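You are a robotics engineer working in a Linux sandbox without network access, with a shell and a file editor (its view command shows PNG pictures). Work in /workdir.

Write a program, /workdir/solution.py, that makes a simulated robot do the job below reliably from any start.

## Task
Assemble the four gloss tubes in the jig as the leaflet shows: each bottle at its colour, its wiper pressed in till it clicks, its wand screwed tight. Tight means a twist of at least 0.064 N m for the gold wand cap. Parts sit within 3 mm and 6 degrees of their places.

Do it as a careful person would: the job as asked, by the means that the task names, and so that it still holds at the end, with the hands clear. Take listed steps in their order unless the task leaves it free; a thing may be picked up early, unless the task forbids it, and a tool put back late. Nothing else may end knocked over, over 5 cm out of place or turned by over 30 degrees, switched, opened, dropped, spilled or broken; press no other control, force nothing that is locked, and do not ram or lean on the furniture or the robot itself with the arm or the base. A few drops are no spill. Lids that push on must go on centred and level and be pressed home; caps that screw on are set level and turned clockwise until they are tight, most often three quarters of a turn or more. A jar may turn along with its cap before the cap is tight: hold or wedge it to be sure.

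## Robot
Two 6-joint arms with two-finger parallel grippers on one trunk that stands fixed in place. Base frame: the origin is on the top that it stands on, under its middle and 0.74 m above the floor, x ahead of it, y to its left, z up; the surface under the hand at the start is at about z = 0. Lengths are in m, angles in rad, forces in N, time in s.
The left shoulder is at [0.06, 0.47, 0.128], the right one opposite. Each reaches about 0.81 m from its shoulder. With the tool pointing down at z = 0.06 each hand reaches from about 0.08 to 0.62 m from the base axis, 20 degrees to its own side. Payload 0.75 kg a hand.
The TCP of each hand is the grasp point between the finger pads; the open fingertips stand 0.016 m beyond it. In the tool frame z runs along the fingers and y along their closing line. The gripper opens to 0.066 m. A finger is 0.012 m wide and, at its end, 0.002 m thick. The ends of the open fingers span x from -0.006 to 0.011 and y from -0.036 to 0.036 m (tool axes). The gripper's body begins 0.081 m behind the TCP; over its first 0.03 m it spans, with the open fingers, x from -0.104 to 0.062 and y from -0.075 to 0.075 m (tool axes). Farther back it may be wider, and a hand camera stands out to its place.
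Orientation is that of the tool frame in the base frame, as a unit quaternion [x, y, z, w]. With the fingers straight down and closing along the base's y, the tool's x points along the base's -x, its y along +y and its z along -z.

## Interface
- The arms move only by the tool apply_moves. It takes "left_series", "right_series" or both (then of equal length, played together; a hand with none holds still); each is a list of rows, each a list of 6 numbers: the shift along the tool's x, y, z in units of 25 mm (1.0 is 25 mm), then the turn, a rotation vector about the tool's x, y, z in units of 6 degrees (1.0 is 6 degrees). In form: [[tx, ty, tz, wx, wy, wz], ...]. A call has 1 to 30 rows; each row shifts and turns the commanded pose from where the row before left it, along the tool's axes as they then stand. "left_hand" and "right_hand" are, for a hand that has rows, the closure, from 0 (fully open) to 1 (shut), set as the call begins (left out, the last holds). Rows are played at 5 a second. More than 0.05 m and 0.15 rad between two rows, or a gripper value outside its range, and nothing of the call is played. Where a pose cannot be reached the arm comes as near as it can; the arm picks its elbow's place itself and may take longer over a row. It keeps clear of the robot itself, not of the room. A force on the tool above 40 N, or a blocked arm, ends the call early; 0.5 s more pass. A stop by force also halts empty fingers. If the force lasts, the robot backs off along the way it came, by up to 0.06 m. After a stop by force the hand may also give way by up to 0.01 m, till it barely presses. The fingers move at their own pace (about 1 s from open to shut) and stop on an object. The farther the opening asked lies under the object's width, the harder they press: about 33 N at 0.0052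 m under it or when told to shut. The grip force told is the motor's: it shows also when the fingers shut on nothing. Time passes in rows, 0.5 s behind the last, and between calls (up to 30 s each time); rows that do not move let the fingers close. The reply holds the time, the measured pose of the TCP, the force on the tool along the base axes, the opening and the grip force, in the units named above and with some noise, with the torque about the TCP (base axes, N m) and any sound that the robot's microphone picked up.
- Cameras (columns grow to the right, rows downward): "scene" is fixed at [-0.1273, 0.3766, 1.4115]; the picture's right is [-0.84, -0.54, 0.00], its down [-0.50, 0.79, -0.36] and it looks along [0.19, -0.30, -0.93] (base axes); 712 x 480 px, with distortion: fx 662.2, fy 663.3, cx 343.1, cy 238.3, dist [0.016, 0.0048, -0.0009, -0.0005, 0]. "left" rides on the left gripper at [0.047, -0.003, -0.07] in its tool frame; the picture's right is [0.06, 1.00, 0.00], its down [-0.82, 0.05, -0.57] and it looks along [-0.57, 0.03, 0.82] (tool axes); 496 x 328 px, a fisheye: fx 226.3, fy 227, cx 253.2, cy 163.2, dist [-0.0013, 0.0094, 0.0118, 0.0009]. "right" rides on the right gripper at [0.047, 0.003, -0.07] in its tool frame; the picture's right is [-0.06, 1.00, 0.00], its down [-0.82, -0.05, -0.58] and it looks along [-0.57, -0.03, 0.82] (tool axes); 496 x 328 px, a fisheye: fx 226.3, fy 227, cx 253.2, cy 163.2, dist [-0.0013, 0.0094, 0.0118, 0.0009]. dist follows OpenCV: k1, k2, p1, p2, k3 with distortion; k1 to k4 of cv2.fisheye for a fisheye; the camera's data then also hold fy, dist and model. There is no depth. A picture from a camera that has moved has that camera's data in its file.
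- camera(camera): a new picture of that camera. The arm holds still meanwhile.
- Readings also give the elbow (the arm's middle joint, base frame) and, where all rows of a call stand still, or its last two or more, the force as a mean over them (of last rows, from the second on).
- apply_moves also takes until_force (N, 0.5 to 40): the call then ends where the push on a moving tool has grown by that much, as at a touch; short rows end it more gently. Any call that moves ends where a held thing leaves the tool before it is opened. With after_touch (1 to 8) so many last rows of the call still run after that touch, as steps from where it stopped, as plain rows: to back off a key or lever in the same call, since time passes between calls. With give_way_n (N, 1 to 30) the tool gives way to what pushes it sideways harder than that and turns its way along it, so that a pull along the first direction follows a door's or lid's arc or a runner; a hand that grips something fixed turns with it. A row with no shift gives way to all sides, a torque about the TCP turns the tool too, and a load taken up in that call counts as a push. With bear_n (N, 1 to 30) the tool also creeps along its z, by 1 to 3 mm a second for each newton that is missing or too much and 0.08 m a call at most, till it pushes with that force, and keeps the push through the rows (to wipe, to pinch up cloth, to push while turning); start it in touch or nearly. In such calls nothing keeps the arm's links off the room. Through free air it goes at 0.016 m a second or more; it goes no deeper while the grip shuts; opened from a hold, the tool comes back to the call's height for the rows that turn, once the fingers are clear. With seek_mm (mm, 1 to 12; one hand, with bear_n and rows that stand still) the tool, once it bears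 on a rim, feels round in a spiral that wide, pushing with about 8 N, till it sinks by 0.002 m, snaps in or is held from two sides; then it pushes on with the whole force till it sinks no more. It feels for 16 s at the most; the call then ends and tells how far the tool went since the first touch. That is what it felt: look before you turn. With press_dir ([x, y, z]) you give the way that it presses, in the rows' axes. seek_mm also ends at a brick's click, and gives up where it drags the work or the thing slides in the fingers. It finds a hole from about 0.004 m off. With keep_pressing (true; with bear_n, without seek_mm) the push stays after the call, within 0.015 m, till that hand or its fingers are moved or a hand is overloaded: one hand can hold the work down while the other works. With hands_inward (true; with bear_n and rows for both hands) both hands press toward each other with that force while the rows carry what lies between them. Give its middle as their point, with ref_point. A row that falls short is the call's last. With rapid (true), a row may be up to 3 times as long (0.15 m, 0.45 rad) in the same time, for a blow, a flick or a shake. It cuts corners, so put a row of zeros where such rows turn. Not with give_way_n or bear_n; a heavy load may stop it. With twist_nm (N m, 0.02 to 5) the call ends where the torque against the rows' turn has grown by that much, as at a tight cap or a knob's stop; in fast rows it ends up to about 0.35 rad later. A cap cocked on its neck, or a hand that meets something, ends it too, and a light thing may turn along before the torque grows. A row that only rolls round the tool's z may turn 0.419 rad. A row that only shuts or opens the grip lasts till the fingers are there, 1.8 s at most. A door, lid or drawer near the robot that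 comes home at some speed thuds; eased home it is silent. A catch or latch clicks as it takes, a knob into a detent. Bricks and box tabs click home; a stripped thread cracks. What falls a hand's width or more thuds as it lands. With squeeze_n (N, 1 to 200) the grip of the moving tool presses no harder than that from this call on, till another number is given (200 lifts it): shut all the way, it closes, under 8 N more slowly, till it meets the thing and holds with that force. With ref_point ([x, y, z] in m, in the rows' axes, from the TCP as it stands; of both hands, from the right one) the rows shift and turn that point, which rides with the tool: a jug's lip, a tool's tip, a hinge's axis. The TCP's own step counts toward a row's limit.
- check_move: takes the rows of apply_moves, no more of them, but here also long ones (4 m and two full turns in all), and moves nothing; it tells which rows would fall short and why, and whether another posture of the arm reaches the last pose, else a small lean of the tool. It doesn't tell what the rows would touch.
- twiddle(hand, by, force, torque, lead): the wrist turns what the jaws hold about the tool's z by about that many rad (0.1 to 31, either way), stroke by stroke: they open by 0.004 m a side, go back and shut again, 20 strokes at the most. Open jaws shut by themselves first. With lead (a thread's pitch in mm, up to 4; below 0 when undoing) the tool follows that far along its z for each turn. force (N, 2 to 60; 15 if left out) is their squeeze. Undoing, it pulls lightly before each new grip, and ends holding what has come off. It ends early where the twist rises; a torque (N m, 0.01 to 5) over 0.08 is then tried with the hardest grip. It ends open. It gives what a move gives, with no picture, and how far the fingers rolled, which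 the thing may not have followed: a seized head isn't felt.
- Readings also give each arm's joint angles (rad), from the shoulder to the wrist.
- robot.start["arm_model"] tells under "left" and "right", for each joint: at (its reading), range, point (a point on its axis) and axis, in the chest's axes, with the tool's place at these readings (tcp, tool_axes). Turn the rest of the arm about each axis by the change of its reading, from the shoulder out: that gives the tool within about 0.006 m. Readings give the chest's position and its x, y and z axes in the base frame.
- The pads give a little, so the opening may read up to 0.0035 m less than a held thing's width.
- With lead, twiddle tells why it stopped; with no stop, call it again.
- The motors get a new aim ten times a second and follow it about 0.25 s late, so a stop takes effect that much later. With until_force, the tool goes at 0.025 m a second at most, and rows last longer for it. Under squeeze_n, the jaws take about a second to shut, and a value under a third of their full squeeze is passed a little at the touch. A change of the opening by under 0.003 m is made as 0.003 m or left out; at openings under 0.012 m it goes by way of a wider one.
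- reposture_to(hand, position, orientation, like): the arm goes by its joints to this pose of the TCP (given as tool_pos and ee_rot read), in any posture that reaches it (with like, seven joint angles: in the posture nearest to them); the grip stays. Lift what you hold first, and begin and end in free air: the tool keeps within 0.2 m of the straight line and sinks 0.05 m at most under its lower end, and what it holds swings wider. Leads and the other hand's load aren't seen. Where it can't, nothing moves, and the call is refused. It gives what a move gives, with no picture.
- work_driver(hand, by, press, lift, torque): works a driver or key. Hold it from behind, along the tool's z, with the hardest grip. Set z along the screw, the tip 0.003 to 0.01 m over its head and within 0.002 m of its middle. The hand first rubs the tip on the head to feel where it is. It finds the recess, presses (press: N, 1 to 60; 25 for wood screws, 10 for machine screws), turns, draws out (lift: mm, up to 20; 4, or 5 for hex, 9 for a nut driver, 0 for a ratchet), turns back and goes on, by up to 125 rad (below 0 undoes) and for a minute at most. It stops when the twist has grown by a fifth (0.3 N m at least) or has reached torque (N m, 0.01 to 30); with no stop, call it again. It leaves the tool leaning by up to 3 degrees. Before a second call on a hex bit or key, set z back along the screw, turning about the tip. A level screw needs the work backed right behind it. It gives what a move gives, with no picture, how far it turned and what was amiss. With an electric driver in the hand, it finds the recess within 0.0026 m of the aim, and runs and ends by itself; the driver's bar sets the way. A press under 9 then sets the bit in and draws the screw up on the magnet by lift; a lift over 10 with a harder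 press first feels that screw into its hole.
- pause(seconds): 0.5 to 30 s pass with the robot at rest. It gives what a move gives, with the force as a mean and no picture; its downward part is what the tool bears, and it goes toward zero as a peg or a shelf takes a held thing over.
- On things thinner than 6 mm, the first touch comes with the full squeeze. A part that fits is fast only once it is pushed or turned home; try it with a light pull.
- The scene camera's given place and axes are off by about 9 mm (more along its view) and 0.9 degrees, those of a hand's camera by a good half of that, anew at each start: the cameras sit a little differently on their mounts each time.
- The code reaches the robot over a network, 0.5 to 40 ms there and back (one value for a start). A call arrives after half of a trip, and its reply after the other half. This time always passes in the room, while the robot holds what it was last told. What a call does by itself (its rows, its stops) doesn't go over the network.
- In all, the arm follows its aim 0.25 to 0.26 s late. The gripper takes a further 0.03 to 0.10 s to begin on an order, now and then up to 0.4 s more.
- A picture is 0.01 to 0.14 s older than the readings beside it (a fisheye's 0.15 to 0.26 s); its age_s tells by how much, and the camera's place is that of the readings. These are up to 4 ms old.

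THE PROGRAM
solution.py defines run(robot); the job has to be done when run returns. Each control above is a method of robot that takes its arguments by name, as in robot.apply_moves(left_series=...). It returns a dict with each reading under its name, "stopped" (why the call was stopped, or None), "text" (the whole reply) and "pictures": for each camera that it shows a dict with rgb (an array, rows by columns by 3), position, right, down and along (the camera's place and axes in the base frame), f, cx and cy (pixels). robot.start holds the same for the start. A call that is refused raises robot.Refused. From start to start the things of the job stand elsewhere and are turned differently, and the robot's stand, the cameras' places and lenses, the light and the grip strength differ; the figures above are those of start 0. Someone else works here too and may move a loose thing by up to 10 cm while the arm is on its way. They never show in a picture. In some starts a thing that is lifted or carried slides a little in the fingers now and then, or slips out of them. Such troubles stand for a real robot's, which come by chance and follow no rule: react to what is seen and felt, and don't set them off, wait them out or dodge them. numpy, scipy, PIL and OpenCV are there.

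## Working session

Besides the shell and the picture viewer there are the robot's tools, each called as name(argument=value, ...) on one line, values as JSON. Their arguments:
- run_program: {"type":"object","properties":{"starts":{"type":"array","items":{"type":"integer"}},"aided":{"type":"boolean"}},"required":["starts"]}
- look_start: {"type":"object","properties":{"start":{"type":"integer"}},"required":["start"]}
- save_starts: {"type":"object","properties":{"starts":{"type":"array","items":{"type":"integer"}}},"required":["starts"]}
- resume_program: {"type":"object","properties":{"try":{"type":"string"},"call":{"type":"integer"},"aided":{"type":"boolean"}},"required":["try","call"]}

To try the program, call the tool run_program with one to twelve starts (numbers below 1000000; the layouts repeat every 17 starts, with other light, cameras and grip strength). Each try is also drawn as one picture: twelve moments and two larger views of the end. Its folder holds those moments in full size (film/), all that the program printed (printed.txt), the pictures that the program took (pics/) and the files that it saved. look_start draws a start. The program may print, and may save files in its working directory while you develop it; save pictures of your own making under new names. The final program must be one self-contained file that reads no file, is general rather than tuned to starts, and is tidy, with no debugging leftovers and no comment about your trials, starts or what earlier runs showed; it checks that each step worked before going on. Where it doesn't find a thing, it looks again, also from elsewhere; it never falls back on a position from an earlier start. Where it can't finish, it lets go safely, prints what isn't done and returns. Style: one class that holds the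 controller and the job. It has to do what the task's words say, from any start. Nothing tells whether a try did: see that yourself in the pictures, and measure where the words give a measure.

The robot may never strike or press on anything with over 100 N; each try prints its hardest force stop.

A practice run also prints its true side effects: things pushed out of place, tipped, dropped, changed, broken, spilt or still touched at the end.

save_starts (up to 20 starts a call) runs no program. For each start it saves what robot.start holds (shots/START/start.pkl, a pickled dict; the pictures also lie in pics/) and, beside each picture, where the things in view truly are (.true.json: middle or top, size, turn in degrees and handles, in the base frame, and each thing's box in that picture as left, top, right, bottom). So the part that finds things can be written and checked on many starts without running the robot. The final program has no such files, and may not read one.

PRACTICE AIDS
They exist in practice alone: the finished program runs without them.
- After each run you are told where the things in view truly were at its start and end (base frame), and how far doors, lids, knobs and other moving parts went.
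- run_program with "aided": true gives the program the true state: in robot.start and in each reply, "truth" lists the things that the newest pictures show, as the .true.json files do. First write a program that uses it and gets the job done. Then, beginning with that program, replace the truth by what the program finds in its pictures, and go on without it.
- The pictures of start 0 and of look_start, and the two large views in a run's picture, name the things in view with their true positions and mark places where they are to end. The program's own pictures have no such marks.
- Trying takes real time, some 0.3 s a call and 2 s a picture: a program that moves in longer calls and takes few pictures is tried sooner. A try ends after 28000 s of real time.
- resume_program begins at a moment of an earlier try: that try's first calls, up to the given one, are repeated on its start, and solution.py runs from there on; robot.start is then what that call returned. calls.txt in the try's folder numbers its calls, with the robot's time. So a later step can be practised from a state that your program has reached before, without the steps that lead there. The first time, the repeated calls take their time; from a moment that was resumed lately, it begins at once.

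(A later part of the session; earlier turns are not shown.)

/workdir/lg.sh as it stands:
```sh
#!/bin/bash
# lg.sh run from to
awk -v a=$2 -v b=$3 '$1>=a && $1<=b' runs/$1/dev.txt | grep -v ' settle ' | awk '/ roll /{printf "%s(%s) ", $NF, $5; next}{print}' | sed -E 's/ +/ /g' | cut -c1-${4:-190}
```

```bash
cd /workdir; awk 'length>120{print substr(FILENAME,5,2)":"FNR": "$0}' src/*.py | sed -E 's/: +/: /' | cut -c1-170
```

```text
10:168: PARKED = {hand: inverse(hand, pose([0.27, 0.36 * side, 0.24], turn(Z, -0.5 * side) @ TOOL_DOWN)) for hand, side in SIDE.items()}
20:37: return [Record(cue=piece.cue, edges=piece.edges + np.outer([1, 0, 0, 0], shift), normals=piece.normals, round=piece.round,
20:129: """A pose and those that can be mistaken for it: a standing bottle or a lying wiper looks much the same when turned."""
20:139: """A measured pose, put back to the height and the tilt of the stance that it was found in, unless it lies propped up."""
20:147: """Whether a thing with its middle here can rest at a level: borne by the mat or by furniture, and not buried in it."""
20:159: sections = (((-12, -11.75, 13.95, 2.8, 13.7), (16, -1.5, 8.4, 0, 2)), ((-40, -22, 0, 5.6, 14), (-12, -11.75, 5, 2.8, 9)))
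20:173: parts = [(colour, 0), ("wiper", (63 if stage == WIPER_IN else 62) * MM), ("wand", (69 if stage == WAND_IN else 63) * MM)]
20:193: return [Record(tool=pose(height * MM * UP, turn(Y, lean * DEG) @ TOOL_DOWN @ turn(Z, roll * DEG)) @ pose(depth * MM * UP - PAD),
20:204: step=15, squeeze=15, foot=0, clear=15 * MM, entry=10 * MM, way_in=np.array([5, 0]) * MM, home=7.8 * MM),
20:213: step=90, squeeze=200, foot=0, clear=35 * MM, entry=24 * MM, way_in=np.array([18, 12, 4, -3]) * MM, home=13 * MM))}
30:25: return values.reshape(-1, *image.shape[2:])[:len(flat)].reshape(pixels.shape[:-1] + image.shape[2:]) / np.float32(ONE)
30:49: cues.update(solid=1 - cues["mat"], bright=level, dark=4 - level, white=np.maximum(cues["plain"], glare) + 0.6 * level)
30:107: along, out = (project(view, points + MM * way @ T[:3, :3].T) - pixels for way in (edges[:, 1], edges[:, 2] + edges[:, 3]))
30:117: """Looks along each outward direction for the place where the cue falls. Gives the way there, and how clear it is."""
30:163: return Record(pose=nudged(T, frame, step[:6]), known=known[:6, :6], shown=len(gaps), share=found.sum() / (len(gaps) + 5))
30:184: floor = np.moveaxis(np.mgrid[-nx - rim:nx + rim + 1, -ny - rim:ny + rim + 1, 0:1][..., 0], 0, -1) * cell + [*centre[:2], 0]
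30:206: fill = sum(np.fmin(shifted(piece.cue if piece.cue in TINTS else "solid", point), 1) for point in inside) / len(inside)
30:234: return max((fit(views, pieces, T, spread, pose(spot(T, point)), **options) for T in starts), key=lambda found: found.share)
30:240: view = Record(**picture_of({**views[0].lens, "rgb": rgb}, 1), pose=CAMERA_MOUNT[hand], clear=np.full(rgb.shape[:2], ONE, "u1"))
30:253: return Record(hand=view.hand, joints=view.joints, camera=view.pose, pose=found.pose, weight=root(inv(doubt)),
30:264: arms = {hand: (y[:6], mounts[hand].pose @ pose(y[6:9], rot(y[9:]))) for hand, y in zip(SIDE, x[3:].reshape(2, 12))}
30:278: result = least_squares(misses, np.r_[T[:2, 3], np.arctan2(T[1, 0], T[0, 0]), np.zeros(24)], loss="soft_l1", x_scale=0.01)
50:5: SURVEY = np.array([(0.36, 0.44), (0.22, 0.47), (0.14, 0.37), (0, 0.36), (0.1, 0.24), (0.3, 0.29), (0.41, 0.21), (0.22, 0.12)])
50:46: return Record(offset=np.zeros(6), mount=CAMERA_MOUNT[hand], balance=1, aim=aim, way=np.zeros(6), bias=np.zeros(6),
50:120: postures = self.posture(hand, np.vstack([between(A, B, step) for A, B in zip([self.tool(hand), *poses], poses)]))
50:145: step = steps[np.argmin(np.sum((steps @ J.T - error) ** 2, 1) + np.sum((subsets * doubt[:, None]) ** 2, (1, 2)))]
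50:162: return self.play(hand, self.arms[hand].aim @ pose(np.outer(shares * advance, UP), turn(Z, shares * angle)), **options)
50:172: if thing.pose is not None and (thing.seen or thing.kind in FURNITURE) and not any(thing is t for t in left_out)]
50:190: near = np.einsum("...i,...i", away, away) < (norm(np.ptp(ends, axis=0)) / 2 + radii + gaps.min(1, keepdims=True)) ** 2
50:194: apart = norm(centres[:, len(balls) - 1:, None] - others, axis=-1) - radii[len(balls) - 1:, None] - sizes - 25 * MM
50:213: path = np.vstack([np.linspace(a, b, int(np.abs(b - a).max() / 0.04) + 2) for a, b in zip(corners, corners[1:])])
50:240: headings = outward + np.arange(-120, 121, 30) * DEG if heading is None else heading + np.arange(-30, 31, 15) * DEG
50:271: cost = lean ** 2 + 3 * np.abs(tools[:, 2, 1]) + np.exp(-room / 0.12) + stay * np.abs(q[:, -1] - self.joints(hand)).max(1)
50:298: grasps.append(Record(cost=cost[i], hand=hand, hold=hold, tool=take.tools[i], top=take.tops[i], leaves=leaves))
50:306: return pose(shifts[np.argmax(np.minimum(gaps, 8 * MM) - 0.3 * norm(shifts, axis=1) - (joint_room(q).min(1) < -0.05))])
50:312: clutter = plan_of(self.views, (spots[:, None] + disc[norm(disc, axis=1) < 0.05]).astype("f4"), ["solid"])["solid"]
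60:53: own = self.tour(hand, [(spot(jig, [0, 0.03 * side, 0.034]), reach, slant * DEG, side * bearing * DEG, side * heading * DEG)
60:75: levels += [(level * MM, corners) for level in LEVELS.get(other.kind, ()) if np.ptp(corners, axis=0).min() > 0]
60:83: for score, T in sweep(views, TEMPLATES[thing.kind], stances, corners.mean(0), np.ptp(corners, axis=0) / 2, cell, count):
60:88: places.append(Record(pose=supported(thing.kind, found.pose, T), worth=found.share ** 2 * np.sqrt(score)))
60:94: spots = [blob for blob in blobs(views, main.cue, area) if min(distance(blob[1], *other) for other in others) > 4 * MM]
60:113: if found.worth > 0.03 and all(distance(centre, other.pieces, other.pose) > 3 * MM for other in self.things if other.seen):
60:127: thing = min(self.missing(kind), key=lambda thing: 1 if thing.pose is None else norm(thing.pose[:3, 3] - centre))
60:157: views = self.tour(hand, [(centre * [1, 1, 0] + 0.05 * turn(Z, way)[:, 0], 0.24, 10 * DEG, way) for way in bearings])
60:173: """Measures a thing's place anew in a close view. Tells whether it is there, or may be for all that the view shows."""
60:201: """Measures how a part sits between the fingers. Tells False if it seems to have turned but doesn't show clearly."""
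60:208: fits = [fit([view], held.pieces, T, spread, frame, (7, 5, 3, 2, 2)) for T in nudged(view.tool @ held.grip, frame, slides)]
60:219: near = best_fit([view], self.jig.pieces, starts[:1], np.array([2, 2, 1.5, 0.5, 0.5, 1]) * MM_DEG, point, others=others)
60:220: found = best_fit([view], self.jig.pieces, starts, np.array([6, 6, 1.5, 0.5, 0.5, 2]) * MM_DEG, point, others=others,
60:229: found = fit([view], pieces, foot, np.array([0.5, 0.5, 0.2, 0.4, 0.4, 1]) * MM_DEG, None, (3, 2, 2), self.in_view(view))
60:243: found = best_fit([view], SHAPES["wand"], raised(foot, heights), np.array([0.7, 0.7, 4, 1, 1, 1]) * MM_DEG, CAP_TOP * UP,
70:26: return self.follow(hand, [postures[0], *itertools.takewhile(lambda q: joint_room(q) > limit, postures[1:])][1:] or postures[:1],
70:58: if abs(self.opening(hand) + 0.85 * MM - grasp.hold.width) > (2.05 + 0.8 * min(self.tries, 3)) * MM:  # the pads give
70:96: tool = self.best_release(hand, self.resting_places(held.kind, near, yaws(90) @ raised(T, -lowest)), LIFT)
70:119: if thing.seen and thing.kind not in FURNITURE and distance(centres, thing.pieces, thing.pose).min() < 45 * MM]
70:143: takes = [(part, hand, self.choices(hand, kind, part.pose, LIFT, ignore=part)) for part in parts for hand in SIDE]
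70:189: if arm.held and (arm.held.kind != kind or arm.held.doubts or self.best_release(hand, [seat], rises) is None):
70:229: """Brings the better placed hand straight over a tube. Gives it, and its pose with a point of it at that height."""
70:241: self.go_over(hand, options(self.check_tube(self.look(hand), colour))[i], 20 * MM, point, slack=(1.5 * MM, 2 * MM))
70:269: first, last = rolls[~free & (rolls < 0)].max(initial=rolls[0] - 0.1) + 0.1, rolls[~free & (rolls > 0)].min(initial=rolls[-1] + 0.1) - 0.1
70:282: self.settle(hand, tool @ pose(min(turned / (2 * np.pi), 2) * PITCH * UP, turn(Z, angle())), np.zeros(3), (MM, 1.5 * MM), 3)
70:293: if tight and turned < 2 * np.pi and not self.tries:  # so soon, it may sit cocked on the thread: take the stroke back
70:316: back = leaflet.pose[0, 3] + 0.14 if leaflet.seen else self.jig.pose[0, 3] + 0.4  # the leaflet stands before the wall
70:346: lowest = min(spot(self.tool(hand), PAD)[2], spot(self.tool(hand) @ arm.held.grip, HANDLING[arm.held.kind].foot * UP)[2] if arm.held else 1)
70:367: pending = [(stage, failures[colour, stage] // 3, order, colour) for order, (colour, stage) in enumerate(self.stages.items())
```

```bash
cd /workdir; ./lg.sh 016_start39 535 570 150 | head -24; ./lg.sh 016_start42 540 650 150 | head -44
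```

```text
 535 727 219 see_tube red err [-7.1 1.4 -1.4] tilt 1/0 yaw 1.0 sh 0.83/310 last 0.81/110 n10
 535 727 219 seated red 4 True sh 0.89/80 last 0.89/80 n1
 535 727 219 advance pink
 535 727 219 fetch wand
 535 727 224 take wand@[ 344. -248. 11.] right a100 h16 o36 lean18 side15 c5.4
 539 740 225 see_again wand True err [-0.7 5.4 0.5] tilt 92/90 sh 0.76/139 last 0.76/139 n9
 543 744 225 see_again wand True err [ 1. 6.6 -2.4] tilt 93/90 sh 0.85/138 last 0.85/138 n9
 549 749 225 push True [-1.3 -1.8 -6.1] F [-2.3 -2.6 17.1]
 549 749 225 !! take the fingers met something beside the wand shares 
 549 749 225 !! fetch the fingers met something beside the wand shares 
 549 749 225 !! advance the fingers met something beside the wand shares 
 549 749 225 recover
 550 750 225 advance pink
 550 750 225 fetch wand
 550 750 241 take wand@[ 347. -246. 7.] right a84 h16 o38 lean9 side-0 c3.7
 553 769 242 see_again wand True err [ 0.8 5.8 -3.4] tilt 92/90 sh 0.83/150 last 0.76/150 n9
 554 771 243 fingers 29 -> 28.8 
 557 774 243 see_again wand True err [ 3. 6.6 -3.5] tilt 92/90 sh 0.79/147 last 0.79/147 n9
 563 779 243 push True [-1.1 -1. -2.1] F [-1.8 -0.4 13.2]
 567 782 243 fingers 0 -> 20.7 
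 568 783 243 put_down right
 541 715 195 fingers 29 -> 28.9 
 544 718 197 see_tube orange err [-5.1 -0.4 -0.3] tilt 0/0 yaw 0.1 sh 0.80/274 last 0.74/110 n10
 544 718 197 seated orange 4 True sh 0.72/80 last 0.72/80 n1
 544 718 197 advance red
 544 718 197 fetch wand
 544 718 203 take wand@[ 340. -315. 11.] right a114 h-34 o13 lean24 side0 c5.7
 547 729 203 see_again wand True err [-7. 0.4 -0.2] tilt 90/90 sh 0.58/140 last 0.55/140 n9
 551 733 204 see_again wand True err [-6.4 -0.2 -5.5] tilt 89/90 sh 0.67/137 last 0.57/129 n9
 554 736 204 push True [-1.9 -3.9 -8.4] F [-7. -5.6 24.5]
 554 736 204 !! take the fingers met something beside the wand shares 
 554 736 204 !! fetch the fingers met something beside the wand shares 
 554 736 204 !! advance the fingers met something beside the wand shares 
 554 736 204 recover
 555 738 204 advance red
 555 738 204 fetch wand
 555 738 214 take wand@[348. 106. 11.] left a84 h16 o38 lean16 side15 c3.5
 559 756 214 see_again wand True err [-4.5 0.5 0.3] tilt 89/88 sh 0.80/147 last 0.67/148 n9
 565 762 216 see_again wand True err [ 2.3 3. -8.6] tilt 91/88 sh 0.83/148 last 0.83/148 n9
 570 766 216 push True [ 1. 2.3 -10.2] F [-0.9 0.7 21.2]
 570 766 216 !! take the fingers met something beside the wand shares 
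 570 766 216 !! fetch the fingers met something beside the wand shares 
 570 766 216 !! advance the fingers met something beside the wand shares 
 570 766 216 recover
 571 768 216 advance red
 571 768 216 fetch wand
 571 768 264 take wand@[ 341. -314. 6.] right a61 h23 o36 lean28 side-0 c7.1
 575 806 264 see_again wand True err [-9.5 -0.2 -3.1] tilt 91/90 sh 0.82/135 last 0.52/135 n9
 576 808 265 fingers 29 -> 28.9 
 579 811 265 see_again wand True err [-7.3 -0.4 -0.5] tilt 91/90 sh 0.89/132 last 0.89/131 n9
 582 814 266 push True [ 0.4 0.4 -1.7] F [0.4 0.5 7.6]
 586 817 266 fingers 0 -> 20.1 
 587 819 266 put_down right
 590 825 268 see_in_hand 0.94 wand slid [ 1.6 -0.1 -0.1] [0. 0.5 0.2] | err [-5.1 0.9 0.7] tilt 89/89 w20.1 sh 0.95/98 last 0.94/98 n64
 596 832 268 push True [-2.5 0.2 -2.5] F [ 1.1 -0.9 6.8]
 598 834 268 fingers 29 -> 29.3 
 599 835 268 fetch wand
 599 835 277 take wand@[140. 132. 11.] right a61 h16 o38 lean29 side0 c2.3
 602 846 278 see_again wand True err [-4.7 1.3 -0.3] tilt 89/90 sh 0.80/120 last 0.79/120 n9
 605 850 279 see_again wand True err [-5.1 1.3 0.1] tilt 90/90 sh 0.83/144 last 0.83/144 n9
 607 852 279 push True [0.2 1.8 1.2] F [-0.4 1.7 2.7]
 611 856 279 fingers 0 -> 20.5 
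 615 869 287 see_in_hand 0.87 wand slid [-2.1 -0. -0.2] [-0.1 -0.6 -0.6] | err [-4.5 -0.1 -1.5] tilt 1/1 w20.5 sh 0.87/100 last 0.86/101 n64
 618 872 288 see_in_hand 0.87 wand slid [-2.1 0.1 -0.6] [-0.1 -0.4 -0.5] | err [-5. -0.4 -0.5] tilt 0/0 w20.5 sh 0.88/100 last 0.88/100 n64
 618 872 290 see_tube red err [-5.2 -0.1 -0.2] tilt 0/0 yaw 0.0 sh 0.75/176 last 0.63/107 n10
```

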